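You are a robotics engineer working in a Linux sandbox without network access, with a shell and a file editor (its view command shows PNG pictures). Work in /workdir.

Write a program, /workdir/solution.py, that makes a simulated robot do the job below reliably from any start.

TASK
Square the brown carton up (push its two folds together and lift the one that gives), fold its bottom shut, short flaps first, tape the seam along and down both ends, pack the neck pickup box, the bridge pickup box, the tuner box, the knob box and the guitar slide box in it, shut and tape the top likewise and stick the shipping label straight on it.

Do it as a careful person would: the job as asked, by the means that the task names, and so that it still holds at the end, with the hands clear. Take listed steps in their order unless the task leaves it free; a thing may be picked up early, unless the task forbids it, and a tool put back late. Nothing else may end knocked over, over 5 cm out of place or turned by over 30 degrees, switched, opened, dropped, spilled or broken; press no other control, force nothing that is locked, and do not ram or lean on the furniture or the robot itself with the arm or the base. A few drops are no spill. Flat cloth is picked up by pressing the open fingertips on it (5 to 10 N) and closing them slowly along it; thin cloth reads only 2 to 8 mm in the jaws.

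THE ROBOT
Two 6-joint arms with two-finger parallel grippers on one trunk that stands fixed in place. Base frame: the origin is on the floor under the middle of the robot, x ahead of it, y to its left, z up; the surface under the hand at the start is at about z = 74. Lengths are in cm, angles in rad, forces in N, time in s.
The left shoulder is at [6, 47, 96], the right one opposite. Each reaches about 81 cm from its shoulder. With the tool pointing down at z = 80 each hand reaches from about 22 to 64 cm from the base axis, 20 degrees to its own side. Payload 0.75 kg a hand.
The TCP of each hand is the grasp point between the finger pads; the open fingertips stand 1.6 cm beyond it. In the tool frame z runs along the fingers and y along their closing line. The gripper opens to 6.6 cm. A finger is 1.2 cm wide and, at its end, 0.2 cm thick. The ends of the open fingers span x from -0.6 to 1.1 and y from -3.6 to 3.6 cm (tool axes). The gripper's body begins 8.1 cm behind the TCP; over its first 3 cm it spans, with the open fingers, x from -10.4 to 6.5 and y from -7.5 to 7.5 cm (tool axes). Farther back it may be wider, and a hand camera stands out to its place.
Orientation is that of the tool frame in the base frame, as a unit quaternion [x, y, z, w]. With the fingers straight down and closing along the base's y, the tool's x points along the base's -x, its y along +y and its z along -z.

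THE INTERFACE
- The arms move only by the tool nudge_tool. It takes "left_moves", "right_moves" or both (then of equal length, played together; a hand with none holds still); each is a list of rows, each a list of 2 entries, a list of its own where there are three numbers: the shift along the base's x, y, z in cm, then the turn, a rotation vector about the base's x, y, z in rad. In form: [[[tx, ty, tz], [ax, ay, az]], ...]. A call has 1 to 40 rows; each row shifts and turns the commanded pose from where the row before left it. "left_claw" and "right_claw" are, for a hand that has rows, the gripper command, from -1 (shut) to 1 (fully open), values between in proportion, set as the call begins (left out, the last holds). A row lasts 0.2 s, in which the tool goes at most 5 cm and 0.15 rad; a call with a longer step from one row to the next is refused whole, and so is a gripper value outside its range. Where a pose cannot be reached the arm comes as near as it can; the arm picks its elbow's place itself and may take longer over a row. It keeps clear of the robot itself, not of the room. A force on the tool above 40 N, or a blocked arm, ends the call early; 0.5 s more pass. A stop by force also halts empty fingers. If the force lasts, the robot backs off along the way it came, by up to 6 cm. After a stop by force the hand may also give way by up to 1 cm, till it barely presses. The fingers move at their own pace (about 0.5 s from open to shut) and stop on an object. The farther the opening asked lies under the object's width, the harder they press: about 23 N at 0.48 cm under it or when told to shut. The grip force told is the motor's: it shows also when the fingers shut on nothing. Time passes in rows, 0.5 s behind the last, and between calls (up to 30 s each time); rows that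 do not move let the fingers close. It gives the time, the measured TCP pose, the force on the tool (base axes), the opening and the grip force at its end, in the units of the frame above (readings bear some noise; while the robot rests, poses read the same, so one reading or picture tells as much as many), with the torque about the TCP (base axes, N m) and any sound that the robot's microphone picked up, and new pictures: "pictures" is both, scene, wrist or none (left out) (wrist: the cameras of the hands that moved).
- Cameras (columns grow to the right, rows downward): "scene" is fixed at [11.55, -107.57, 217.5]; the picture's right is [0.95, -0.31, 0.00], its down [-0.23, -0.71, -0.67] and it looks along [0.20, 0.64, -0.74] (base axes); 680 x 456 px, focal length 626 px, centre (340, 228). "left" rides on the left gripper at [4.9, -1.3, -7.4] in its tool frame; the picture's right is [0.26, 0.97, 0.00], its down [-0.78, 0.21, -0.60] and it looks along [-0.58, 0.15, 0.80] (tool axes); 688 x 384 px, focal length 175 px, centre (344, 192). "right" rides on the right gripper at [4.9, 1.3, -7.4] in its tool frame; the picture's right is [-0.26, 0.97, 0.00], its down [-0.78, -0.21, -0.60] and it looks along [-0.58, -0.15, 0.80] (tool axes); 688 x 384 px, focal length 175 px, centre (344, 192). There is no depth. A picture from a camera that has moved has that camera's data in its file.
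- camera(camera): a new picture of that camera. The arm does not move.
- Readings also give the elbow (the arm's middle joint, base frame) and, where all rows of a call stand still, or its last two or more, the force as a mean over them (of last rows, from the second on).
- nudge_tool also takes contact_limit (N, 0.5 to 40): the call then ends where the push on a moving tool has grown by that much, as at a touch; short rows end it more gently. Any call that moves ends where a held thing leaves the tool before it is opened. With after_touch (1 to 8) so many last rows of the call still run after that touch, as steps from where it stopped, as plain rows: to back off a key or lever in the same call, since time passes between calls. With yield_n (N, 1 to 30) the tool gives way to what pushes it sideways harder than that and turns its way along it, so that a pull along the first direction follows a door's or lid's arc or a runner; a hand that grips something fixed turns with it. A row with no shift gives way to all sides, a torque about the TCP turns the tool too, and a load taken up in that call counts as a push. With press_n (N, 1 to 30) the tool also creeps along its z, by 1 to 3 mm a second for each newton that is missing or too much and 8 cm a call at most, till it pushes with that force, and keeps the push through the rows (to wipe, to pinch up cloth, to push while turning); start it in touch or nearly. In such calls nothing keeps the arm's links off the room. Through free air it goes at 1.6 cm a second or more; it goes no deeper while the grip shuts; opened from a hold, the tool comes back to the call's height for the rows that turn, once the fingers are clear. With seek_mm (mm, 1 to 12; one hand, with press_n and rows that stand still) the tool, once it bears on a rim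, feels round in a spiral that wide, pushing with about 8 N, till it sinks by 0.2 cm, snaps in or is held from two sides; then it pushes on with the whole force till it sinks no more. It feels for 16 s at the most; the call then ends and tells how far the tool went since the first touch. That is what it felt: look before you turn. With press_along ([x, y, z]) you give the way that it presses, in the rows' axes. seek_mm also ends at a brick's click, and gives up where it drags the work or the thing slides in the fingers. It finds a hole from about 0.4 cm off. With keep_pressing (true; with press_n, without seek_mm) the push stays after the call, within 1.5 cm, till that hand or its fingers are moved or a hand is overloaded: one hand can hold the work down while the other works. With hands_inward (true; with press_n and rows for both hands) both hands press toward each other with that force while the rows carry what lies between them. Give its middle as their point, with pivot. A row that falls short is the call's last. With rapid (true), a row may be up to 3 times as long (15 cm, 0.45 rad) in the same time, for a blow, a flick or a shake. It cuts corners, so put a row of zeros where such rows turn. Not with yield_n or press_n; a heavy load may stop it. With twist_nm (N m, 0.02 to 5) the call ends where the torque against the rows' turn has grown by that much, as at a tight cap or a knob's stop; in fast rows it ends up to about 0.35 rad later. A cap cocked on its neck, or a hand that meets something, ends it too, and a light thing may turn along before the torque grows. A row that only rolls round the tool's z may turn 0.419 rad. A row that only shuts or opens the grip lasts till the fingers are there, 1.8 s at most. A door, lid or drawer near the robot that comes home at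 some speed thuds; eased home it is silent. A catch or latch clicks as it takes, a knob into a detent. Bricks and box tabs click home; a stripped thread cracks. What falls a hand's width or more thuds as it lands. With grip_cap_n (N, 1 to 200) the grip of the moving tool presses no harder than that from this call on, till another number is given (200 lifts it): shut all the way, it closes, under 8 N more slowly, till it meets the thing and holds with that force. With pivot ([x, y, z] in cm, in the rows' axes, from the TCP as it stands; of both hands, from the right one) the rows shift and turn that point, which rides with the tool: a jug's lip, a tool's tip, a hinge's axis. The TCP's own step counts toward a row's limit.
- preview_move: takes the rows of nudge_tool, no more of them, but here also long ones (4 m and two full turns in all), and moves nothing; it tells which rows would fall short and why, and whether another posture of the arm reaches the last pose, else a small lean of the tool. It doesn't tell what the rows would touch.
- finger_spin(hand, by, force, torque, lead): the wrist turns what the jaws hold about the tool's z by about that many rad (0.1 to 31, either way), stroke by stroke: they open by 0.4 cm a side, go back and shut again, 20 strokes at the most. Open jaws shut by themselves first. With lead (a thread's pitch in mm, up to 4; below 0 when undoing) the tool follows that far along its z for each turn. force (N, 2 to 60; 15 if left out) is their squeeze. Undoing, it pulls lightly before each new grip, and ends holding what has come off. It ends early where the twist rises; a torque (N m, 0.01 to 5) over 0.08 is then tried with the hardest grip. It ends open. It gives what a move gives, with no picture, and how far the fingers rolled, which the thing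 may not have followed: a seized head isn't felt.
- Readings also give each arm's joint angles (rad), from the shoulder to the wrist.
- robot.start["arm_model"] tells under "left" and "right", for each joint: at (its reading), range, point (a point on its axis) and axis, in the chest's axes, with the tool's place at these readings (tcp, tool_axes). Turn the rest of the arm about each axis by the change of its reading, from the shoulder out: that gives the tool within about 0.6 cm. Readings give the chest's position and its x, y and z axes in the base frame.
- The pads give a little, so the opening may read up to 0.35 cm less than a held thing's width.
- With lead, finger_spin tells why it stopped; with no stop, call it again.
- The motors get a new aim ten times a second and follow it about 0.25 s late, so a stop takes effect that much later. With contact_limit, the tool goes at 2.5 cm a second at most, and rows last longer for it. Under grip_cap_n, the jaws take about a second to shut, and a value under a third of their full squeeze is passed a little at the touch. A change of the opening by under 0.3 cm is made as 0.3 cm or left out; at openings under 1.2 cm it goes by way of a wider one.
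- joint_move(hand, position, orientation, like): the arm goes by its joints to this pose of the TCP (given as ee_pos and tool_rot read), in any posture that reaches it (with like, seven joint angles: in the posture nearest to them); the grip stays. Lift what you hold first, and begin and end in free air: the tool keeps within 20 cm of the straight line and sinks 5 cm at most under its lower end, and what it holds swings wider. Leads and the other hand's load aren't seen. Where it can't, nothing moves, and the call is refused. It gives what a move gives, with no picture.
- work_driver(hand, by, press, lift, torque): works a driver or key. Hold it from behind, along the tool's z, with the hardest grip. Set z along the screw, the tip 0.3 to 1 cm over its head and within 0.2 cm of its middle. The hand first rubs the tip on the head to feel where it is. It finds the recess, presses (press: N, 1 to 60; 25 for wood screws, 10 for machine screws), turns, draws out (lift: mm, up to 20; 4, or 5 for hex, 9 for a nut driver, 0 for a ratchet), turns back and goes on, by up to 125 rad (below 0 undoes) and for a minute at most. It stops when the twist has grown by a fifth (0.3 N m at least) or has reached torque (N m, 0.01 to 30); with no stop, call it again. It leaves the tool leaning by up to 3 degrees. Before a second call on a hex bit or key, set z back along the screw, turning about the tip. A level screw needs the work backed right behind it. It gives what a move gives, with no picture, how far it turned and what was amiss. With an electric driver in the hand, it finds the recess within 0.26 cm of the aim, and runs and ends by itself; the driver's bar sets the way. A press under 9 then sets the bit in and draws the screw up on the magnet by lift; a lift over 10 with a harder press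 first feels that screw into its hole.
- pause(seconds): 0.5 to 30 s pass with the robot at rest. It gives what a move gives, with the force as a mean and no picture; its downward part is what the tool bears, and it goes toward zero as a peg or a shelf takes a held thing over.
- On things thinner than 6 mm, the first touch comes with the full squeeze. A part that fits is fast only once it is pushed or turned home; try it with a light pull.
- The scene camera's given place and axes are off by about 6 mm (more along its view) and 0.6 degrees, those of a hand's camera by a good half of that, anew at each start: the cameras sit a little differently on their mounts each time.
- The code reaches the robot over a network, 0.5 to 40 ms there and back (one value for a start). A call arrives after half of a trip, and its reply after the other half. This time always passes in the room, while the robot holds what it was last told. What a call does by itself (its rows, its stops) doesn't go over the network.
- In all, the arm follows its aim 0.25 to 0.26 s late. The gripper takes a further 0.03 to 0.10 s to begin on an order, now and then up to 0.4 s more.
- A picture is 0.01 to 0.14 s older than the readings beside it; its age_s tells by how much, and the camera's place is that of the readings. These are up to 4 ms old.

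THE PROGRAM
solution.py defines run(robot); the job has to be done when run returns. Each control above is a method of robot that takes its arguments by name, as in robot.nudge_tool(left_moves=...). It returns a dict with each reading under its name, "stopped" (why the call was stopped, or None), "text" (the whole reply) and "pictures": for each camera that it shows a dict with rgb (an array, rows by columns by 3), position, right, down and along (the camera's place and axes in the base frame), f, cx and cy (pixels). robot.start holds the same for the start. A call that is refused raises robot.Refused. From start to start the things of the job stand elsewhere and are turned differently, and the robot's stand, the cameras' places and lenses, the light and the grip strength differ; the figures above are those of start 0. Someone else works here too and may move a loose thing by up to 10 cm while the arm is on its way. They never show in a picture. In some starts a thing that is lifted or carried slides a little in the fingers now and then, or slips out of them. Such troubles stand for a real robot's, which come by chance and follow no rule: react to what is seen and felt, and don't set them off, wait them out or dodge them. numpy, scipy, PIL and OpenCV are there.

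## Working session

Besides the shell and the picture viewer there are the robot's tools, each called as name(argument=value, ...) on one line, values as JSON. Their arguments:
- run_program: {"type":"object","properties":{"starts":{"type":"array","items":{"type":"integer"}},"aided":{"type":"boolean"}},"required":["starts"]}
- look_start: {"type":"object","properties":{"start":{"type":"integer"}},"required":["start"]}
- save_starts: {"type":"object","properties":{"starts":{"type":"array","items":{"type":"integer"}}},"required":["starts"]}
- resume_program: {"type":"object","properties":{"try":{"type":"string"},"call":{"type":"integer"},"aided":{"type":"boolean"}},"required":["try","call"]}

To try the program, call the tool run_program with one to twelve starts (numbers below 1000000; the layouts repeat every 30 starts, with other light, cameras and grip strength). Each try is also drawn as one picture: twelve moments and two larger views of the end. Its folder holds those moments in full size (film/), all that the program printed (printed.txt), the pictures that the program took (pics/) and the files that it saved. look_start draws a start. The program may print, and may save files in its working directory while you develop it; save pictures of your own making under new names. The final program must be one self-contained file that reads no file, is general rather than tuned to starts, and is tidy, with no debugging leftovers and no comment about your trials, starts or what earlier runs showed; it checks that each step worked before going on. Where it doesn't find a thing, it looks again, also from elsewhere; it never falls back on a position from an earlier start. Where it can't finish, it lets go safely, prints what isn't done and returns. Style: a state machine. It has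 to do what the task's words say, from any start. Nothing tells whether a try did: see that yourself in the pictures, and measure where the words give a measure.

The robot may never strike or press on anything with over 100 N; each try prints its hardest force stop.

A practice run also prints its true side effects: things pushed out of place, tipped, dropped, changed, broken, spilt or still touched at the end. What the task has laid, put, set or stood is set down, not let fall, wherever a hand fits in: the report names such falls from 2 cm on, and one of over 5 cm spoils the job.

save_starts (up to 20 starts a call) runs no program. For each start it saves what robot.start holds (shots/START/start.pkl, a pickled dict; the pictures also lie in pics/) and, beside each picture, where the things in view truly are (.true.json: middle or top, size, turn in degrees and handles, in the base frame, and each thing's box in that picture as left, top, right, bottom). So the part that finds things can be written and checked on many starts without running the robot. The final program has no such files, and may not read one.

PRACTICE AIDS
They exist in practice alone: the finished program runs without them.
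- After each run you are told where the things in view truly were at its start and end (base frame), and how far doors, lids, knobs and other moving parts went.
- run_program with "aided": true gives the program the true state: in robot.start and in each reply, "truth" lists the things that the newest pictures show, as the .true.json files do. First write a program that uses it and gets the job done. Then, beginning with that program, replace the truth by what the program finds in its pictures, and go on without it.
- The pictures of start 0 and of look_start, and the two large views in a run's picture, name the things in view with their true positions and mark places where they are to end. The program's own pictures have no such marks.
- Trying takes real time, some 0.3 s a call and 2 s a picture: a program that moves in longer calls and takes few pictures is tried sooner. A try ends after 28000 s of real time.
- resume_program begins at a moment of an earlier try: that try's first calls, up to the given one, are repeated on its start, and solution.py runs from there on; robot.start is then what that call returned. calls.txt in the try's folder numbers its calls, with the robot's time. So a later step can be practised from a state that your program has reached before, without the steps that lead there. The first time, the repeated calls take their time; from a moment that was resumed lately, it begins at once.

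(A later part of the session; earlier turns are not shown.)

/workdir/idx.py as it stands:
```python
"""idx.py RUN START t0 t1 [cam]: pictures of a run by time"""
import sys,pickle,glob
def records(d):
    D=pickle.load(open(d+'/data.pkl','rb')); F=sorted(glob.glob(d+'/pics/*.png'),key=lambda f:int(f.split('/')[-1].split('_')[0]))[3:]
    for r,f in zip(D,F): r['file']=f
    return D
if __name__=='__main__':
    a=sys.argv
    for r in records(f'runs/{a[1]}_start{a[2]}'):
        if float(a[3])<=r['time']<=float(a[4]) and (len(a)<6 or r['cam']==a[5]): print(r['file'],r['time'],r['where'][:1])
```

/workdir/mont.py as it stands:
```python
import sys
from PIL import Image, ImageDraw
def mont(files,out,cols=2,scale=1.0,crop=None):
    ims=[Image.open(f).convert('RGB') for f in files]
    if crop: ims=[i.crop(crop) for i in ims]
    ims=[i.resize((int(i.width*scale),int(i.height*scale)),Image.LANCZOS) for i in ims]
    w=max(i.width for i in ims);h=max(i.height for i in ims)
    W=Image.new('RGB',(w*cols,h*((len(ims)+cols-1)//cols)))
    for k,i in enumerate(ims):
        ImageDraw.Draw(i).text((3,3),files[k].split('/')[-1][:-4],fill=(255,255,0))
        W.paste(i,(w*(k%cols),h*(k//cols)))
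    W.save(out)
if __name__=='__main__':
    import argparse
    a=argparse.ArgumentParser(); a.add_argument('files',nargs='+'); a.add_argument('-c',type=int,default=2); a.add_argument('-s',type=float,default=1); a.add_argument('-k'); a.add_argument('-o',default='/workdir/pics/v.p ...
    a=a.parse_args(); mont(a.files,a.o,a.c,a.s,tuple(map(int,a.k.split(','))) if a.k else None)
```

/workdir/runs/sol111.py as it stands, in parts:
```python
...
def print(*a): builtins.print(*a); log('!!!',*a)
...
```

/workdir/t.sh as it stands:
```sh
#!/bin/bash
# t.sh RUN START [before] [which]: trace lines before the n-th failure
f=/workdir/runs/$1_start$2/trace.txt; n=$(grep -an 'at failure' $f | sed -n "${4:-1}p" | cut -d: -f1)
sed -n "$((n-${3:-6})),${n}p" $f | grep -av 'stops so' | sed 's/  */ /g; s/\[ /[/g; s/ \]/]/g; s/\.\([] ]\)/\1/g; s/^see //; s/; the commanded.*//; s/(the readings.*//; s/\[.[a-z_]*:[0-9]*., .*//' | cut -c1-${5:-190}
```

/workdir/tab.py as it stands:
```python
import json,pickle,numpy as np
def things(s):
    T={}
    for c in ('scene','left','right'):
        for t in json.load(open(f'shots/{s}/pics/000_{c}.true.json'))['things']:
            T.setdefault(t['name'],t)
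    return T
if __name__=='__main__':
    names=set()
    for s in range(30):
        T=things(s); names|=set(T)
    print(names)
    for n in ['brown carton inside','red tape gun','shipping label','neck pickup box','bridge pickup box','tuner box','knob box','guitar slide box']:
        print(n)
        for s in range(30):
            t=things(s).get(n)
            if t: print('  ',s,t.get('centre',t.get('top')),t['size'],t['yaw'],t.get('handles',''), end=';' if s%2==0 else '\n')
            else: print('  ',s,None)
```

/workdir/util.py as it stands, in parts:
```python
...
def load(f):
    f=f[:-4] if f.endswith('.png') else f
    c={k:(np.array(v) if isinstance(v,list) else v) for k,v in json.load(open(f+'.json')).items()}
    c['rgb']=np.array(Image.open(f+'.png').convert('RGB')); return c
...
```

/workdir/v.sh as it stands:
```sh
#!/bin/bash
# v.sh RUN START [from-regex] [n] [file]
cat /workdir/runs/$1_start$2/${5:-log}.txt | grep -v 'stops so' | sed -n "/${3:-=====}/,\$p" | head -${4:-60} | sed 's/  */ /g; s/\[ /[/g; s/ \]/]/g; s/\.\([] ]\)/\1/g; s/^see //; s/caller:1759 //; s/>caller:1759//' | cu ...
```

```bash
cd /workdir && ./v.sh 111 45 '===== fold_bottom' 60 trace; ls runs/111_start45 | head; cat pv.py
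```

```text
===== fold_bottom call 95 t 146.6 cpu 8
fold_shorts:1386 #98 p46 lrs q0.68/967 m147 z3 box [42.1 -0.4 0.6] w90 [-11 -10 2 -2] d[-0.1 -0.3] -0.3 | true t0 w90 [-8 -8 0 0] z-0.0
99 152 fold_bottom:1826>fold_shorts:1388 l[0 17 13]>[-0 -0.1 0.3] F[10 -3 -2] w4.0 r[0 -16.9 13.1]>[-0 -0 0.2] F[10 3 -1] w4.0 [42.2 -0.1 87.1] y0.8 t0 w90 [-8 -8 0 0]
100 153 fold_bottom:1826>fold_shorts:1389 l[-0.2 14.1 9.5]>[0.2 0.2 -0.2] F[2 0 4] w4.0 r[-0.2 -14.4 9.4]>[0.2 0 -0.1] F[2 0 3] w4.0 [42.2 -0.1 87.1] y0.8 t0 w90 [-8 -8 0 0]
fold_shorts:1390 #103 p49 lrs q0.73/596 m103 z3 box [42.2 -0.5 0.9] w90 [-11 -8 2 -2] d[0 -0.3] 0.1 | true t0 w90 [-8 -8 0 0] z0.0
104 158 fold_bottom:1826>fold_shorts:1391 l[-0.1 6.4 4.1]>[0.1 0.1 -0.6] F[1 -2 7] w4.0 r[0 -6.3 3.9]>[-0 -0.2 -0.4] F[1 2 6] w4.0 [41.9 -0.2 87.1] y0.7 t0 w90 [104 107 0 0]
105 160 fold_bottom:1826>fold_shorts:1392 l[0.2 14.2 9.4]>[-0.2 -0.2 0.1] F[10 -6 -1] w4.0 [42 -0.2 87.1] y0.7 t0 w90 [52 108 0 0]
106 161 fold_bottom:1826>fold_shorts:1393 l[-9.7 14 9.1]>[0.3 0 -0.1] F[8 -4 -1] w6.6 r[0.1 -7.2 4.5]>[-0.1 -0.2 -0.4] F[8 7 0] w0.0 [42 -0.2 87.1] y0.7 t0 w90 [52 102 0 0]
fold_longs:1398 #109 p52 lrs q0.61/835 m104 z3 box [42 -0.5 0.6] w90 [51 102 0 -2] d[0 -0.3] -0.1 | true t0 w90 [52 102 0 0] z0.1
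110 162 fold_bottom:1827>fold_longs:1400 l[-9.6 13.9 9.2]>[0.2 0.1 -0.2] F[7 -5 -1] w6.6 [42 -0.2 87.1] y0.7 t0 w90 [52 102 0 0]
111 163 fold_bottom:1827>fold_longs:1400 l[-9.6 13.9 9.2]>[0.2 0.1 -0.2] F[-3 2 0] w6.6 [42 -0.2 87.1] y0.7 t0 w90 [52 102 0 0]
112 164 fold_bottom:1827>fold_longs:1400 l[-9.4 14 9]>[-0 -0 -0] F[-6 4 -1] w6.6 [42 -0.2 87.1] y0.7 t0 w90 [52 102 0 0]
113 167 fold_bottom:1827>fold_longs:1401 l[-9.6 6.9 4.1]>[0.2 0.4 -0.5] F[2 -2 7] w6.6 [42 -0.2 87.1] y0.5 t0 w90 [105 101 0 0]
114 168 fold_bottom:1827>fold_longs:1402 l[-8.2 7 4]>[0.1 0.3 -0.4] F[-5 3 4] w4.0 [42 -0.2 87.1] y0.5 t0 w90 [108 101 0 0]
115 170 fold_bottom:1827>fold_longs:1403 l[-7.7 6.9 4.6]>[0.3 0.4 -0.3] F[-8 4 3] w3.0 [42.7 -0.2 87.1] y-0.8 t0 w91 [109 101 8 0]
STOP 116 fold_bottom:1827>fold_longs:1404 stopped in row 4 (left hand): the held thing left the tool; the commanded pose is now the measured one
116 172 fold_bottom:1827>fold_longs:1404 l[-7.1 7.2 4.8]>[0.3 1 0.7] F[0 0 0] w1.4 [42.8 -0 87.2] y-2.2 t1 w91 [102 101 23 0]
117 174 fold_bottom:1827>fold_longs:1404 l[-6.6 8 5.8]>[-0.1 0.2 -0.4] F[-9 3 0] w1.4 [42.7 0.4 87.5] y-2.7 t3 w89 [98 107 34 0]
118 175 fold_bottom:1827>fold_longs:1405 l[-6.6 8 5.9]>[-0.2 0.2 -0.4] F[-6 4 2] w0.7 [42.6 0.4 87.6] y-2.7 t3 w89 [95 107 38 0]
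119 177 fold_bottom:1827>fold_longs:1406 P12 l[-6.4 8 5]>[-0.4 0.2 0.4] F[-3 3 14] w0.7 [43 0.4 87.1] y-2.6 t0 w89 [95 99 41 0]
120 179 fold_bottom:1827>fold_longs:1407 r[0.3 -11.6 15.6]>[-0.3 -0.4 0.4] F[1 2 -5] w0.0 [43.1 0.4 87.1] y-2.5 t0 w89 [95 85 42 0]
fold_longs:1408 #122 p54 sr q0.65/502 m69 z7 box [43 0.1 -2.5] w89 [96 84 43 -3] d[-0.1 -0.3] 0.0 | true t0 w89 [95 85 42 0] z0.1
123 182 fold_bottom:1827>fold_longs:1412 r[12.5 -1.9 11]>[0.2 -0.1 0.1] F[-12 -8 -2] w0.0 [43.1 0.4 87.1] y-2.4 t0 w89 [95 85 42 0]
124 187 fold_bottom:1827>fold_longs:1413 r[3.2 -1.8 10.5]>[-0.6 0.3 -1.2] F[11 9 4] w0.0 [42.9 0.3 87.1] y-2.8 t0 w89 [95 87 43 47]
125 190 fold_bottom:1827>fold_longs:1415 l[-8 6.8 5.3]>[0.1 0.1 0.2] F[4 -2 6] w0.3 [42.8 0.3 87.1] y-3.3 t0 w90 [88 87 22 47]
fold_longs:1416 #128 p57 lrs q0.52/680 m59 z7 box [42.9 0.1 -3.9] w90 [90 88 24 47] d[0 -0.1] -0.6 | true t0 w90 [88 87 22 47] z0.0
129 194 fold_bottom:1827>fold_longs:1417 r[3.1 -7.6 6.6]>[-0.5 0.3 -1.2] F[2 0 9] w0.0 [42.7 0 87.1] y-4.0 t0 w89 [89 89 22 79]
130 195 fold_bottom:1827>fold_longs:1418 P11 r[2.8 -7.3 5.7]>[-0.2 -0 -0.3] F[0 -1 10] w0.0 [42.7 0 87.1] y-4.0 t0 w89 [90 90 22 90]
131 198 fold_bottom:1827>fold_longs:1420 l[-8.2 6.4 5.3]>[0.3 0.2 0.3] F[-2 2 0] w3.0 [43.5 -0 87.1] y-5.1 t0 w90 [95 90 21 90]
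132 200 fold_bottom:1827>fold_longs:1421 l[-7.2 14 6.5]>[-0.1 -0.2 1.1] F[9 -4 -3] w3.0 [42.9 5 87.1] y-14.0 t0 w88 [89 90 18 87]
fold_longs:1422 #135 p60 lrs REJECT q0.32/656 m-1 z12 box [42.5 2.7 -13.4] w90 [90 97 19 92] d[-0.4 -2.3] 0.5 | true t0 w88 [89 90 18 87] z-0.0
fold_longs:1422 #135 p60 lrs q0.66/637 m92 z4 box [43 4.7 -14.1] w88 [88 86 20 90] d[0.1 -0.2] -0.1 | true t0 w88 [89 90 18 87] z0.0
136 205 fold_bottom:1827>fold_longs:1424 l[-9.9 4.1 11.6]>[-1 -0.8 0.3] F[-7 10 -1] w0.4 [42.8 3.6 93] y-3.9 t12 w92 [88 85 12 47]
137 210 fold_bottom:1827>fold_longs:1425 l[1.1 6.5 8.3]>[-3.6 -2.8 -3.5] F[0 20 28] w0.2 [53.1 2.9 89] y-9.6 t8 w92 [89 85 2 47]
138 211 fold_bottom:1827>fold_longs:1426 P6 l[0.5 6.4 8.3]>[-2.9 -2.8 -3.4] F[-4 18 11] w0.2 [52.6 3 89.2] y-9.1 t9 w92 [89 85 5 47]
STOP 139 fold_bottom:1827>fold_longs:1427 stopped in row 4 (left hand): the arm was blocked; the commanded pose is now the measured one
139 213 fold_bottom:1827>fold_longs:1427 l[0.4 6.6 8]>[-5.3 9.6 5.6] F[7 -2 0] w0.2 r[7.1 -11.9 4]>[-1.9 -1.8 9.7] F[-3 -2 2] w0.0 [52.4 3.2 88.7] y-8.2 t7 w92 [89 85 6 47]
 at failure p63 [52.4 3.3 88.7] y-8.3 t7 w92 [89 85 6 47] ['fold_bottom:1827', 'fold_longs:1427', 'move:355', 'nudge:333']
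!!! fold_bottom: stopped in row 4 (left hand): the arm was blocked; the commanded pose is now the measured one
143 214 let_go:1762>withdraw:1776 l[0.3 6.6 8]>[0 0 -0.1] F[-2 1 -1] w1.7 r[7.1 -11.8 4.2]>[0 -0.1 -0.1] F[0 0 3] w1.5 [52.7 4.8 87.1] y0.6 t0 w92 [88 85 12 46]
144 216 let_go:1762>withdraw:1777 l[0.4 9.2 11.3]>[-0.2 0.2 -0.4] F[1 -2 -5] w1.7 r[6.9 -14.7 6.5]>[0.1 -0.1 0.2] F[8 6 -4] w1.5 [52.7 4.8 87.1] y0.6 t0 w92 [88 85 12 46]
145 219 let_go:1762>rest:1021 l[-14.4 28.5 15.1]>[0 0.1 -0.2] F[8 -3 2] w1.7 [52.2 5.8 87.1] y3.8 t0 w92 [88 85 12 46]
146 224 let_go:1762>rest:1021 r[7.6 -66.9 13.1]>[-0.1 -0 -0.2] F[7 -3 0] w1.5 [52.1 5.9 87.1] y3.8 t0 w92 [88 ? 12 46]
===== fold_bottom call 146 t 223.6 cpu 12
fold_shorts:1386 #149 p66 lrs REJECT q0.07/328 m-31 z3 box [44.2 5.8 -18.1] w89 [88 87 21 97] d[-7.9 -0.1] -21.9 | true t0 w92 [88 ? 12 46] z0.0
fold_shorts:1386 #149 p66 lrs q0.61/311 m38 z6 box [52.4 5.6 3.8] w91 [80 74 14 75] d[0.2 -0.2] 0.1 | true t0 w92 [88 ? 12 46] z-0.0
150 230 fold_bottom:1826>fold_shorts:1388 l[-0.1 9.4 12.1]>[0.1 -0 0.1] F[-8 4 -2] w4.0 r[-0.2 -9.2 12.1]>[0.2 -0.1 0.2] F[-14 -8 -2] w4.0 [52.1 5.9 87.1] y3.8 t0 w92 [88 85 12 46]
151 231 fold_bottom:1826>fold_shorts:1389 l[0.2 7 8.6]>[-0.2 -0.2 -0.3] F[-9 4 2] w4.0 r[0.3 -6.8 8.7]>[-0.3 -0.1 -0.4] F[2 0 3] w4.0 [52.2 5.9 87.1] y3.5 t0 w92 [89 87 12 64]
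fold_shorts:1390 #154 p69 lrs q0.49/749 m58 z4 box [52.4 5.6 3.9] w91 [89 73 13 64] d[0.2 -0.3] 0.4 | true t0 w92 [89 87 12 64] z0.0
fold_shorts:1390 #154 p69 lrs q0.53/770 m70 z6 box [52.4 5.6 3.8] w91 [88 87 13 64] d[0.2 -0.3] 0.3 | true t0 w92 [89 87 12 64] z0.0
155 236 fold_bottom:1826>fold_shorts:1391 l[0.1 6 5.5]>[-0.2 0.6 -2] F[2 0 18] w4.0 r[0.1 -6.2 5.4]>[-0.1 -0.3 -1.9] F[16 11 7] w4.1 [52.5 5.9 87.1] y3.6 t0 w92 [90 90 12 90]
156 238 fold_bottom:1826>fold_shorts:1392 l[-0.2 13.9 9]>[0.2 0.1 0.5] F[12 -4 -1] w4.0 [52.4 5.8 87.1] y3.6 t0 w92 [90 90 12 90]
157 239 fold_bottom:1826>fold_shorts:1393 l[-9.5 14.1 9.2]>[0.1 -0.1 -0.2] F[10 -3 -1] w6.6 r[-0.3 -6.7 5.6]>[0.3 -0.6 -1.5] F[14 9 6] w0.0 [51.9 5.6 87.4] y3.9 t1 w91 [90 90 12 90]
fold_longs:1398 #160 p72 lrs q0.49/814 m56 z13 box [52.1 5.3 3.6] w92 [72 92 13 65] d[0.2 -0.3] -0.3 | true t1 w91 [90 90 12 90] z0.1
fold_longs:1398 #160 p72 lrs q0.53/782 m68 z13 box [52.1 5.2 3.5] w92 [78 91 13 71] d[0.2 -0.3] -0.4 | true t1 w91 [90 90 12 90] z0.1
161 242 fold_bottom:1827>fold_longs:1400 l[-9.5 14 9.2]>[0.1 -0 -0.2] F[10 -4 0] w6.6 [51.9 5.6 87.4] y3.9 t1 w91 [90 90 12 90]
162 243 fold_bottom:1827>fold_longs:1400 l[-9.5 14 9.1]>[0.1 0 -0.1] F[-1 0 2] w6.6 [51.9 5.6 87.4] y3.9 t1 w91 [90 90 12 90]
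163 246 fold_bottom:1827>fold_longs:1401 l[-9.5 7 3.7]>[0 0.3 -0.2] F[2 -1 7] w6.6 [52 5.8 87.1] y3.7 t0 w91 [110 90 12 90]
164 247 fold_bottom:1827>fold_longs:1402 l[-8.2 7 3.8]>[0.1 0.3 -0.2] F[-7 2 3] w4.0 [51.9 5.8 87.1] y3.7 t0 w91 [110 90 12 90]
165 249 fold_bottom:1827>fold_longs:1403 l[-7.5 6.9 4.5]>[0 0.4 -0.2] F[-8 0 3] w3.0 [51.9 5.8 87.1] y3.7 t0 w91 [110 90 17 90]
calls.txt
data.pkl
film
film.png
log.txt
pics
printed.txt
solution.py
trace.txt
"""pv.py RUN START call[,call..] [cols scale]: montage of the pictures taken by these camera calls"""
import sys,pickle,glob,os
from mont import mont
def files(run,start):
    d='/workdir/runs/%s_start%s/'%(run,start); D=pickle.load(open(d+'data.pkl','rb')); F=sorted(glob.glob(d+'pics/*.png'),key=lambda f:int(os.path.basename(f).split('_')[0]))
    base=0
    if D.get('resume'):
        import zlib,base64; base=pickle.loads(zlib.decompress(base64.b64decode(D['resume'])))[0]['call']
    C=[(i+base,list(r[2])[0]) for i,r in enumerate(D['rec'],1) if r[0]=='camera']; F=F[len(F)-len(C):]
    assert all(c in f for (i,c),f in zip(C,F)),'order'
    return {i:f for (i,c),f in zip(C,F)}
if __name__=='__main__':
    out=[]
    for spec in sys.argv[1].split('/'):
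        run,start,calls=spec.split(':'); M=files(run,start)
        for c in calls.split(','):
            a,b=(c.split('-')*2)[:2] if '-' in c else (c,c)
            out+=[M[i] for i in range(int(a),int(b)+1) if i in M]
    mont(out,'/workdir/pics/v.png',int(sys.argv[2]) if len(sys.argv)>2 else 3,float(sys.argv[3]) if len(sys.argv)>3 else .62,tuple(map(int,sys.argv[4].split(','))) if len(sys.argv)>4 else None)
```

View /workdir/pics/v.png

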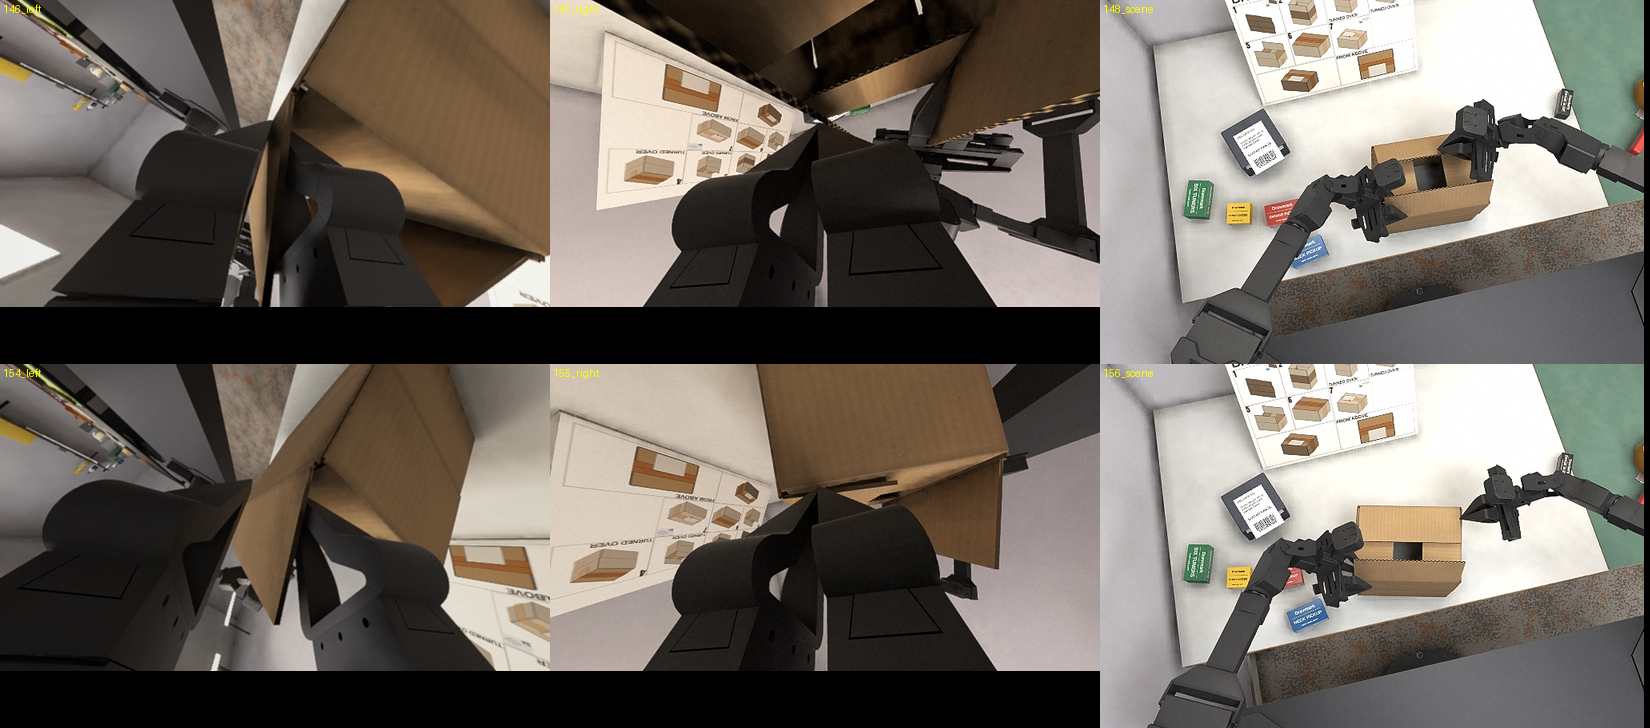

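```bash
cd /workdir && grep -a 'REJECT\|at failure\|!!!' runs/111_start32/log.txt | sed 's/  */ /g' | cut -c1-170 | head -30; echo; grep -a 'REJECT\|at failure\|!!!' runs/111_start44/log.txt | sed 's/  */ /g' | cut -c1-170 | head -40; echo; grep -a 'REJECT' runs/111_start*/log.txt | sed 's/  */ /g' | grep -v 'start32\|start44\|start45' | cut -c1-170 | head -30
```

```text
see find:1028 #282 p112 sl REJECT q0.34/86 m2 z1 neck p [37.3 33. 94.5] d[0.1 0. ] -1 t0 z-0.0
see find:1028 #285 p114 sl REJECT q0.34/86 m2 z1 neck p [37.3 33.1 94.7] d[0.1 0.1] -0 t0 z-0.0
see find:1028 #288 p116 sl REJECT q0.29/32 m1 z0 neck p [37.2 32.9 94.1] d[-0. -0.1] -1 t0 z-0.0
see find:1028 #291 p118 sl REJECT q0.35/29 m1 z1 neck p [37.3 39.8 83.2] d[0.1 6.8] -12 t0 z-0.0
 at failure p121 None ['pack_boxes:1853', 'pack:1653', 'pick:1172', 'find:1030']
!!! pack_boxes: the neck pickup box is not to be found
see find:1028 #300 p123 sl REJECT q0.36/83 m2 z1 neck p [37.3 33.1 94.3] d[0.1 0.1] -1 t0 z-0.0
see find:1028 #303 p125 sl REJECT q0.34/84 m2 z1 neck p [37.3 33. 94.4] d[0.1 0. ] -1 t0 z-0.0
see find:1028 #306 p127 sl REJECT q0.29/32 m1 z0 neck p [37.2 32.9 94.3] d[-0. -0.1] -1 t0 z-0.0
see find:1028 #309 p129 sl REJECT q0.35/29 m1 z1 neck p [37.3 39.8 83.4] d[0.1 6.8] -12 t0 z-0.0
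 at failure p132 None ['pack_boxes:1853', 'pack:1653', 'pick:1172', 'find:1030']
!!! pack_boxes: the neck pickup box is not to be found
see find:1028 #318 p134 sl REJECT q0.33/84 m2 z1 neck p [37.3 33. 94.5] d[0.1 0. ] -0 t0 z-0.0
see find:1028 #321 p136 sl REJECT q0.34/84 m2 z1 neck p [37.3 33. 94.6] d[0.1 0. ] -0 t0 z-0.0
see find:1028 #324 p138 sl REJECT q0.29/32 m1 z0 neck p [37.2 32.9 94.2] d[-0. -0.1] -1 t0 z-0.0
see find:1028 #327 p140 sl REJECT q0.35/29 m1 z1 neck p [37.3 39.8 83.9] d[0.1 6.8] -11 t0 z-0.0
 at failure p143 None ['pack_boxes:1853', 'pack:1653', 'pick:1172', 'find:1030']
!!! pack_boxes: the neck pickup box is not to be found
see find:1028 #336 p145 sl REJECT q0.32/83 m1 z1 neck p [37.3 33. 94.6] d[0.1 0. ] -0 t0 z-0.0
see find:1028 #339 p147 sl REJECT q0.35/86 m2 z1 neck p [37.3 33. 94.4] d[0.1 0. ] -1 t0 z-0.0
see find:1028 #342 p149 sl REJECT q0.37/30 m1 z1 neck p [37.2 39.8 84.2] d[0. 6.8] -11 t0 z-0.0
see find:1028 #345 p151 sl REJECT q0.35/29 m1 z1 neck p [37.3 39.8 83.6] d[0.1 6.8] -11 t0 z-0.0
 at failure p154 None ['pack_boxes:1853', 'pack:1653', 'pick:1172', 'find:1030']
!!! giving up: the neck pickup box is not to be found

 at failure p130 [40. 0.4 79.2] y1.7 t0 w90 [-35 ? ? -47] ['pack_boxes:1853', 'pack:1653', 'pick:1182', 'move:355', 'nudge:333']
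!!! pack_boxes: stopped in row 3 (left hand): the held thing left the tool; the commanded pose is now the measured one
see find:1028 #416 p152 sr REJECT q0.25/17 m0 z0 guitar [ 35.9 -40.1 13.9] d[ 0.4 -0.1] -0 t0 z0.0
see find:1028 #419 p154 sr REJECT q0.31/41 m1 z0 guitar [ 35.6 -40.2 12.5] d[ 0.1 -0.2] -2 t0 z0.0
see find:1028 #422 p156 sr REJECT q0.00/0 m0 z0 guitar [ 35.9 -40.1 11.1] d[ 0.4 -0.1] -3 t0 z0.0
see find:1028 #425 p158 sr REJECT q0.28/31 m1 z0 guitar [30.7 -7. 91.8] d[-4.8 33. ] 78 t0 z0.0
 at failure p161 [40.1 0.4 79.2] y1.8 t0 w90 [-35 -37 -48 -47] ['pack_boxes:1853', 'pack:1653', 'pick:1172', 'find:1030']
!!! pack_boxes: the guitar slide box is not to be found
see find:1028 #434 p163 sr REJECT q0.32/9 m1 z1 guitar [ 34. -42.5 83.1] d[-1.5 -2.5] 69 t0 z0.0
see find:1028 #437 p165 sr REJECT q0.32/44 m1 z0 guitar [ 35.7 -40.2 12.7] d[ 0.2 -0.2] -1 t0 z0.0
see find:1028 #440 p167 sr REJECT q0.00/0 m0 z0 guitar [ 35.9 -40.1 11.1] d[ 0.4 -0.1] -3 t0 z0.0
see find:1028 #443 p169 sr REJECT q0.28/32 m1 z0 guitar [30.7 -6.9 92.3] d[-4.8 33.1] 78 t0 z0.0
 at failure p172 [40.1 0.4 79.2] y1.8 t0 w90 [-35 -37 -48 -47] ['pack_boxes:1853', 'pack:1653', 'pick:1172', 'find:1030']
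!!! pack_boxes: the guitar slide box is not to be found
see find:1028 #452 p174 sr REJECT q0.26/9 m1 z0 guitar [ 34.9 -42.5 101.2] d[-0.6 -2.5] 87 t0 z0.0
see find:1028 #455 p176 sr REJECT q0.30/44 m1 z0 guitar [ 35.6 -40.2 12.6] d[ 0.1 -0.2] -1 t0 z0.0
see find:1028 #458 p178 sr REJECT q0.00/0 m0 z0 guitar [ 35.9 -40.1 11.1] d[ 0.4 -0.1] -3 t0 z0.0
see find:1028 #461 p180 sr REJECT q0.27/21 m1 z0 guitar [ 36.2 -40. 14.4] d[0.7 0. ] 0 t0 z0.0
 at failure p183 [40.1 0.4 79.2] y1.8 t0 w90 [-35 -37 -48 -47] ['pack_boxes:1853', 'pack:1653', 'pick:1172', 'find:1030']
!!! giving up: the guitar slide box is not to be found

runs/111_start34/log.txt:see find:1028 #304 p118 sl REJECT q0.32/51 m1 z1 bridge [ 49. 35. 109.] d[-0. -0.6] -1 t0 z-0.0
runs/111_start39/log.txt:see find:1028 #360 p137 sl REJECT q0.07/1 m-0 z0 knob b [61.9 26. 77.4] d[0.2 0.4] 3 t0 z-0.0
runs/111_start41/log.txt:see pack:1663 #462 p178 sl REJECT q0.36/688 m15 z5 box [39.7 0.2 2. ] w90 [-35 -38 -46 -49] d[ 0.1 -0.3] -0.5 | true t0 w90 [-36 -36 -45 -48] z-0
runs/111_start46/log.txt:see find:1028 #372 p137 sl REJECT q0.00/0 m0 z0 knob b [ 62.8 33.4 135.9] d[-0.3 0.6] -83 t0 z-0.0
runs/111_start49/log.txt:see find:1028 #346 p130 sl REJECT q0.51/12 m2 z1 knob b [ 65.7 24.6 100.5] d[-0.2 1.4] -2 t0 z-0.0
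```

```bash
cd /workdir && cat vt.py; grep -ah ' neck p \| bridge \| tuner \| knob b\| guitar' runs/111_start*/log.txt | grep -ao 'q0.[0-9]*\|neck\|bridge\|tuner\|knob\|guitar' | paste - - | sort -k2,2 -k1,1 | awk '{a[$2]=a[$2]" "substr($1,4)} END{for(k in a)print k,a[k]}'
```

```text
"""dev: offline perception bench"""
import os
os.environ['OPENBLAS_NUM_THREADS']='1'
import pickle,time,sys
from PIL import Image
from idx import records
from tab import things as true_things
for f in ('core','see','things','eyes'): exec(compile(open(f'/workdir/new/{f}.py').read(),f,'exec'))
cv2.setNumThreads(1)
np.set_printoptions(precision=2,suppress=True,linewidth=170,legacy='1.25')
_t=open('/workdir/old/src_v1/truth.py').read(); exec(_t[_t.index('PARTS='):_t.index('def panels')])
_t=open('/workdir/old/vt.py').read(); exec(_t[_t.index('def true_carton'):])
class Shot:
    def __init__(s,n): s.start=pickle.load(open(f'/workdir/shots/{n}/start.pkl','rb')); s.pics=dict(s.start['pictures'])
    def camera(s,camera): return dict(pictures=s.pics)
def eyes(n):
    b=Eyes(Shot(n)); V=b.look()
    for v in V: v.rgb=b.robot.pics[v.camera]['rgb']
    return b,V
def view_of(b,r,**k):
    w=' '.join(r['where'])
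    for h,(p,R,width) in r['hands'].items():
        b.arm[h].q=b.arm[h].solve(Pose(p,R),vec(0,0,0,0,-1 if h=='left' and any(k in w for k in ('shift','flip','stick','peel')) else 1,0)); b.arm[h].width=width
    c=r['cam']; b.robot.pics[c]=dict(r['pic'],rgb=np.array(Image.open(r['file']).convert('RGB')))
    v=b.look(c,**k)[0]; v.rgb=b.robot.pics[c]['rgb']; v.name=r['file'].split('/')[-1]; return v
q0.72  dge b
q0.63  dge
q0.54  b
  tar
q0.82  dge dge
q0.64  b
q0.55  b k
q0.28  tar
q0.83  er
q0.74  er
q0.65  tar tar k
q0.56  b
q0.66  k er
q0.85  b
q0.67  tar k
q0.00  tar er
guitar  tar 00 00 25 26 27 28 30 31 38 41 41 42 46 46 47 52 54 54 55 56 56 58 59 62 64 65 66 66 67 67 69 69 69 70 70 70 70 71 71 73 78
tuner  48 63 64 64 65 66 68 68 70 71 72 72 73 73 74 75 75 75 78 80 82 85 85 86 86 87 90
q0.77  b k
q0.59  tar
q0.78  tar
q0.69  b
q0.79  tar
q0.32  tar tar
knob  07 57 61 61 63 63 63 64 64 65 66 66 67 69 70 71 72 73 73 73 73 74 74 75 75 75 75 76 76 76 77 78 79 80 83 83 84
bridge  32 45 48 57 58 65 66 68 68 69 69 69 69 69 71 72 74 74 74 74 75 75 76 76 76 78 78 79 79 80 80 83 84 85 85 87
q0.60  b b
q0.51  er
neck  29 29 29 32 33 34 34 34 34 35 35 35 35 35 36 37 56 57 58 60 61 66 67 68 69 70 71 72 74 75 77 77 78 82 83 83 83 83 85 86 87
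q0.70  dge
q0.61  dge
q0.52  dge
q0.43  tar
q0.80  dge k k
q0.71  dge er
q0.62  dge er
```

```bash
cd /workdir && python3 pv.py 111:32:281-291/111:44:418-419,424-425 3 .8
```

```text
(no output)
```

View /workdir/pics/v.png

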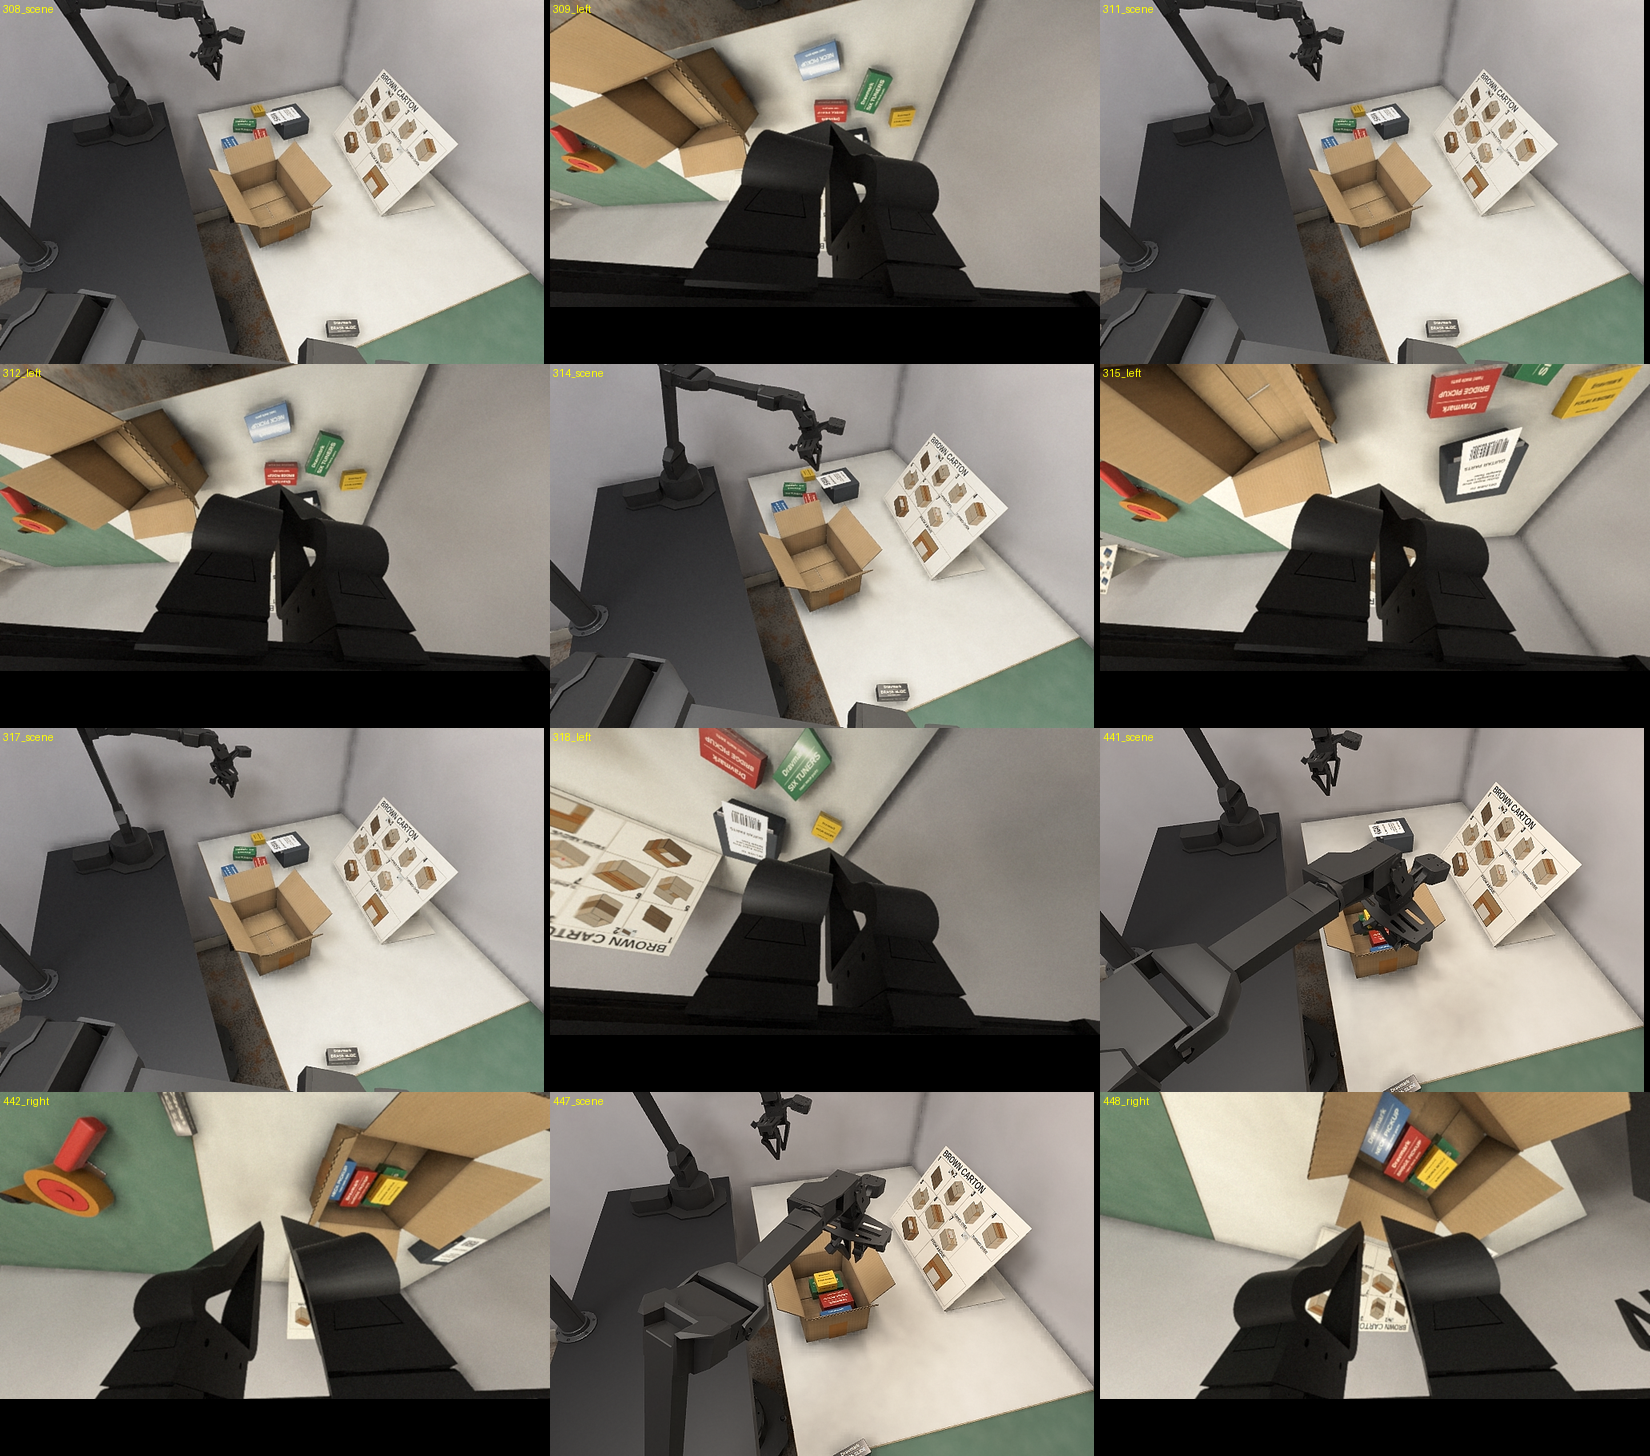

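```bash
cd /workdir && grep -a 'close_on.*guitar' runs/111_start*/log.txt | sed 's/  */ /g; s/runs.111_start//; s/.log.txt:see//' | cut -c1-120; ./v.sh 111 31 '===== pack_boxes' 200 | grep -a -B3 -A3 'STOP' | head -40; python3 - <<'E'
import pickle
D=pickle.load(open('/workdir/runs/111_start31/data.pkl','rb'))
for i,r in enumerate(D['rec'],1):
    if r[1].get('stopped') and 'force' in r[1]['stopped']: print(i,r[1]['left_ee_pos'],r[1]['left_tool_rot'],r[1]['left_wrist_force'],r[1]['left_ft_torque'],r[1]['left_grip_width'])
E
```

```text
34 close_on:1037 #397 p149 sr q0.67/87 m15 z0 guitar [ 44.2 -43.8 14.7] d[-0. -0.2] -0 t0 z0.0
35 close_on:1037 #31 p17 sr q0.52/89 m9 z0 guitar [ 53.3 -31.8 133.1] d[-0. -0.6] 0 t0 z0.0
35 close_on:1037 #400 p145 sr q0.62/95 m14 z0 guitar [ 54. -38.2 -0.1] d[ 0.2 -0.5] -0 t0 z0.0
36 close_on:1037 #29 p17 sr q0.42/85 m5 z0 guitar [ 42. -28.5 85.6] d[0.1 0.1] -0 t0 z0.0
36 close_on:1037 #404 p151 sr q0.78/97 m21 z0 guitar [ 41.8 -40.1 10.9] d[-0.1 0.1] -0 t0 z0.0
38 close_on:1037 #31 p17 sr q0.59/114 m14 z2 guitar [ 42.7 -34.4 160.7] d[-0.5 -0.8] -0 t0 z0.0
38 close_on:1037 #396 p147 sr q0.70/109 m20 z0 guitar [ 42. -40. -168.9] d[-0.5 -0.6] -1 t0 z0.0
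39 close_on:1037 #389 p147 sr q0.70/97 m17 z1 guitar [ 45.9 -43.8 77.1] d[0.2 0.1] 0 t0 z0.0
41 close_on:1037 #502 p190 sr q0.41/88 m5 z0 guitar [ 52.4 -39.3 139.1] d[-0.4 -0.7] -1 t0 z0.0
44 close_on:1037 #29 p17 sr q0.38/99 m4 z1 guitar [ 35.8 -31.3 153.4] d[ 0.2 -0.1] -1 t0 z0.0
46 close_on:1037 #400 p147 sr q0.59/101 m13 z1 guitar [ 51.9 -40.9 28.5] d[0.1 0. ] 1 t0 z0.0
49 close_on:1037 #383 p142 sr q0.43/85 m5 z2 guitar [ 55.1 -42.1 160.6] d[-0.3 -0.6] -0 t0 z0.0
pack:1663 #333 p128 sl q0.48/693 m51 z1 box [41.4 0.7 2.7] w90 [-36 -37 -47 -50] d[0 0.6] 0.2 | true t0 w90 [-36 -36 -46 -51] z-0.1
find:1028 #343 p130 sl q0.78/49 m10 z4 knob b [47 44.5 258.4] d[-0.3 1] 0 t0 z-0.0
close_on:1037 #348 p132 sl q0.66/139 m21 z2 knob b [46.9 44.4 78.7] d[-0.4 0.9] 1 t0 z-0.0
STOP 351 pack:1653>pick:1179 stopped in row 4 (left hand): the force on the tool passed its limit at 50 N (the readings are from after the 
 at failure p135 [41.4 0 79.2] y2.6 t0 w90 [-36 ? ? ?] ['pack_boxes:1853', 'pack:1653', 'pick:1179', 'move:355', 'nudge:333']
!!! pack_boxes: stopped in row 4 (left hand): the force on the tool passed its limit at 50 N (the readings are from after the stop); the commanded pose is now the measured one
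===== pack_boxes call 358 t 576.8 cpu 24
find:1028 #360 p137 sl q0.73/73 m15 z1 knob b [47 44.6 77.2] d[-0.3 1.2] -1 t0 z-0.0
close_on:1037 #365 p139 sl q0.64/138 m21 z0 knob b [46.9 44.5 78.2] d[-0.4 1.1] 0 t0 z-0.0
STOP 368 pack:1653>pick:1179 stopped in row 4 (left hand): the force on the tool passed its limit at 52 N (the readings are from after the 
 at failure p142 [41.4 0 79.2] y2.6 t0 w90 [-36 ? ? ?] ['pack_boxes:1853', 'pack:1653', 'pick:1179', 'move:355', 'nudge:333']
!!! pack_boxes: stopped in row 4 (left hand): the force on the tool passed its limit at 52 N (the readings are from after the stop); the commanded pose is now the measured one
===== pack_boxes call 375 t 596.7 cpu 26
find:1028 #377 p144 sl q0.75/74 m15 z1 knob b [47.1 44.6 76.1] d[-0.3 1.1] -1 t0 z-0.0
close_on:1037 #381 p146 sl q0.63/139 m20 z0 knob b [47 44.5 77.1] d[-0.4 1] 0 t0 z-0.0
STOP 383 pack:1653>pick:1179 stopped in row 4 (left hand): the force on the tool passed its limit at 54 N (the readings are from after the 
 at failure p149 [41.4 0 79.2] y2.6 t0 w90 [-36 ? ? ?] ['pack_boxes:1853', 'pack:1653', 'pick:1179', 'move:355', 'nudge:333']
!!! pack_boxes: stopped in row 4 (left hand): the force on the tool passed its limit at 54 N (the readings are from after the stop); the commanded pose is now the measured one
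===== pack_boxes call 390 t 615.0 cpu 27
find:1028 #392 p151 sl q0.70/72 m14 z0 knob b [47.5 44.5 164.4] d[0 1.1] 88 t0 z-0.0
close_on:1037 #396 p153 sl q0.75/116 m22 z1 knob b [47.2 44.5 74.7] d[-0.3 1.1] -1 t0 z-0.0
close_on:1037 #402 p155 sl q0.61/138 m19 z0 knob b [47.2 44.5 75.8] d[-0.3 1.1] -0 t0 z-0.0
STOP 404 pack:1653>pick:1179 stopped in row 4 (left hand): the force on the tool passed its limit at 50 N (the readings are from after the 
 at failure p158 [41.4 0 79.2] y2.6 t0 w90 [-36 ? ? ?] ['pack_boxes:1853', 'pack:1653', 'pick:1179', 'move:355', 'nudge:333']
!!! giving up: stopped in row 4 (left hand): the force on the tool passed its limit at 50 N (the readings are from after the stop); the commanded pose is now the measured one
END pack_boxes 631.4 cpu 29 {'pack_boxes': 3}
351 [47.46, 45.26, 77.05] [0.723, 0.65, 0.077, 0.219] [-1.6, 1.4, 8.2] [0.02, 0.64, -0.1] 6.6
368 [47.4, 45.08, 77.05] [0.726, 0.647, 0.076, 0.219] [-2.4, 1.6, 5.6] [0.05, 0.3, 0.07] 6.53
383 [47.67, 45.36, 77.1] [0.735, 0.629, 0.033, 0.249] [-3.5, -0.6, 6.2] [0.13, 0.32, 0.13] 6.56
404 [47.95, 45.34, 77.12] [0.742, 0.622, 0.03, 0.249] [-2.5, 0.0, 6.6] [0.15, 0.34, -0.03] 6.53
```

```bash
cd /workdir && python3 pv.py 111:44:28-29/111:36:29/111:41:502/111:49:383/111:31:347-348,352-353 3 .8; ./t.sh 111 31 9
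```

```text
find:1028 #343 p130 sl q0.78/49 m10 z4 knob b [47 44.5 258.4] d[-0.3 1] 0 t0 z-0.0
344 562 close_on:1036>hover:1170 l[5.6 46.8 3]>[0.3 -0 -0.8] F[0 1 4] w6.6 [41.4 0.1 79.2] y2.7 t0 w90 [-36 ? ? ?]
345 563 close_on:1036>hover:1171 l[7.3 45.2 -1.4]>[-0.2 0.3 0.1] F[-7 0 4] w6.6 [41.4 0.1 79.2] y2.7 t0 w90 [-36 ? ? ?]
346 564 close_on:1036>hover:1171 l[7.3 45.5 -1.1]>[-0.2 -0.1 -0.1] F[8 1 -6] w6.6 [41.4 0.1 79.2] y2.7 t0 w90 [-36 ? ? ?]
close_on:1037 #348 p132 sl q0.66/139 m21 z2 knob b [46.9 44.4 78.7] d[-0.4 0.9] 1 t0 z-0.0
349 565 pack:1653>pick:1178 l[7 44.8 -1.7]>[0.1 0.2 0] F[7 0 -5] w6.6 [41.4 0 79.2] y2.6 t0 w90 [-36 ? ? ?]
350 566 pack:1653>pick:1178 l[7.1 45 -1.7]>[0.1 -0 0.1] F[8 0 -5] w6.6 [41.4 0.1 79.2] y2.7 t0 w90 [-36 ? ? ?]
STOP 351 pack:1653>pick:1179 stopped in row 4 (left hand): the force on the tool passed its limit at 50 N 
351 567 pack:1653>pick:1179 l[8.1 44.6 -3.8]>[0.3 -0.4 -1] F[-2 1 8] w6.6 [41.4 0 79.2] y2.6 t0 w90 [-36 ? ? ?]
 at failure p135 [41.4 0 79.2] y2.6 t0 w90 [-36 ? ? ?] 
```

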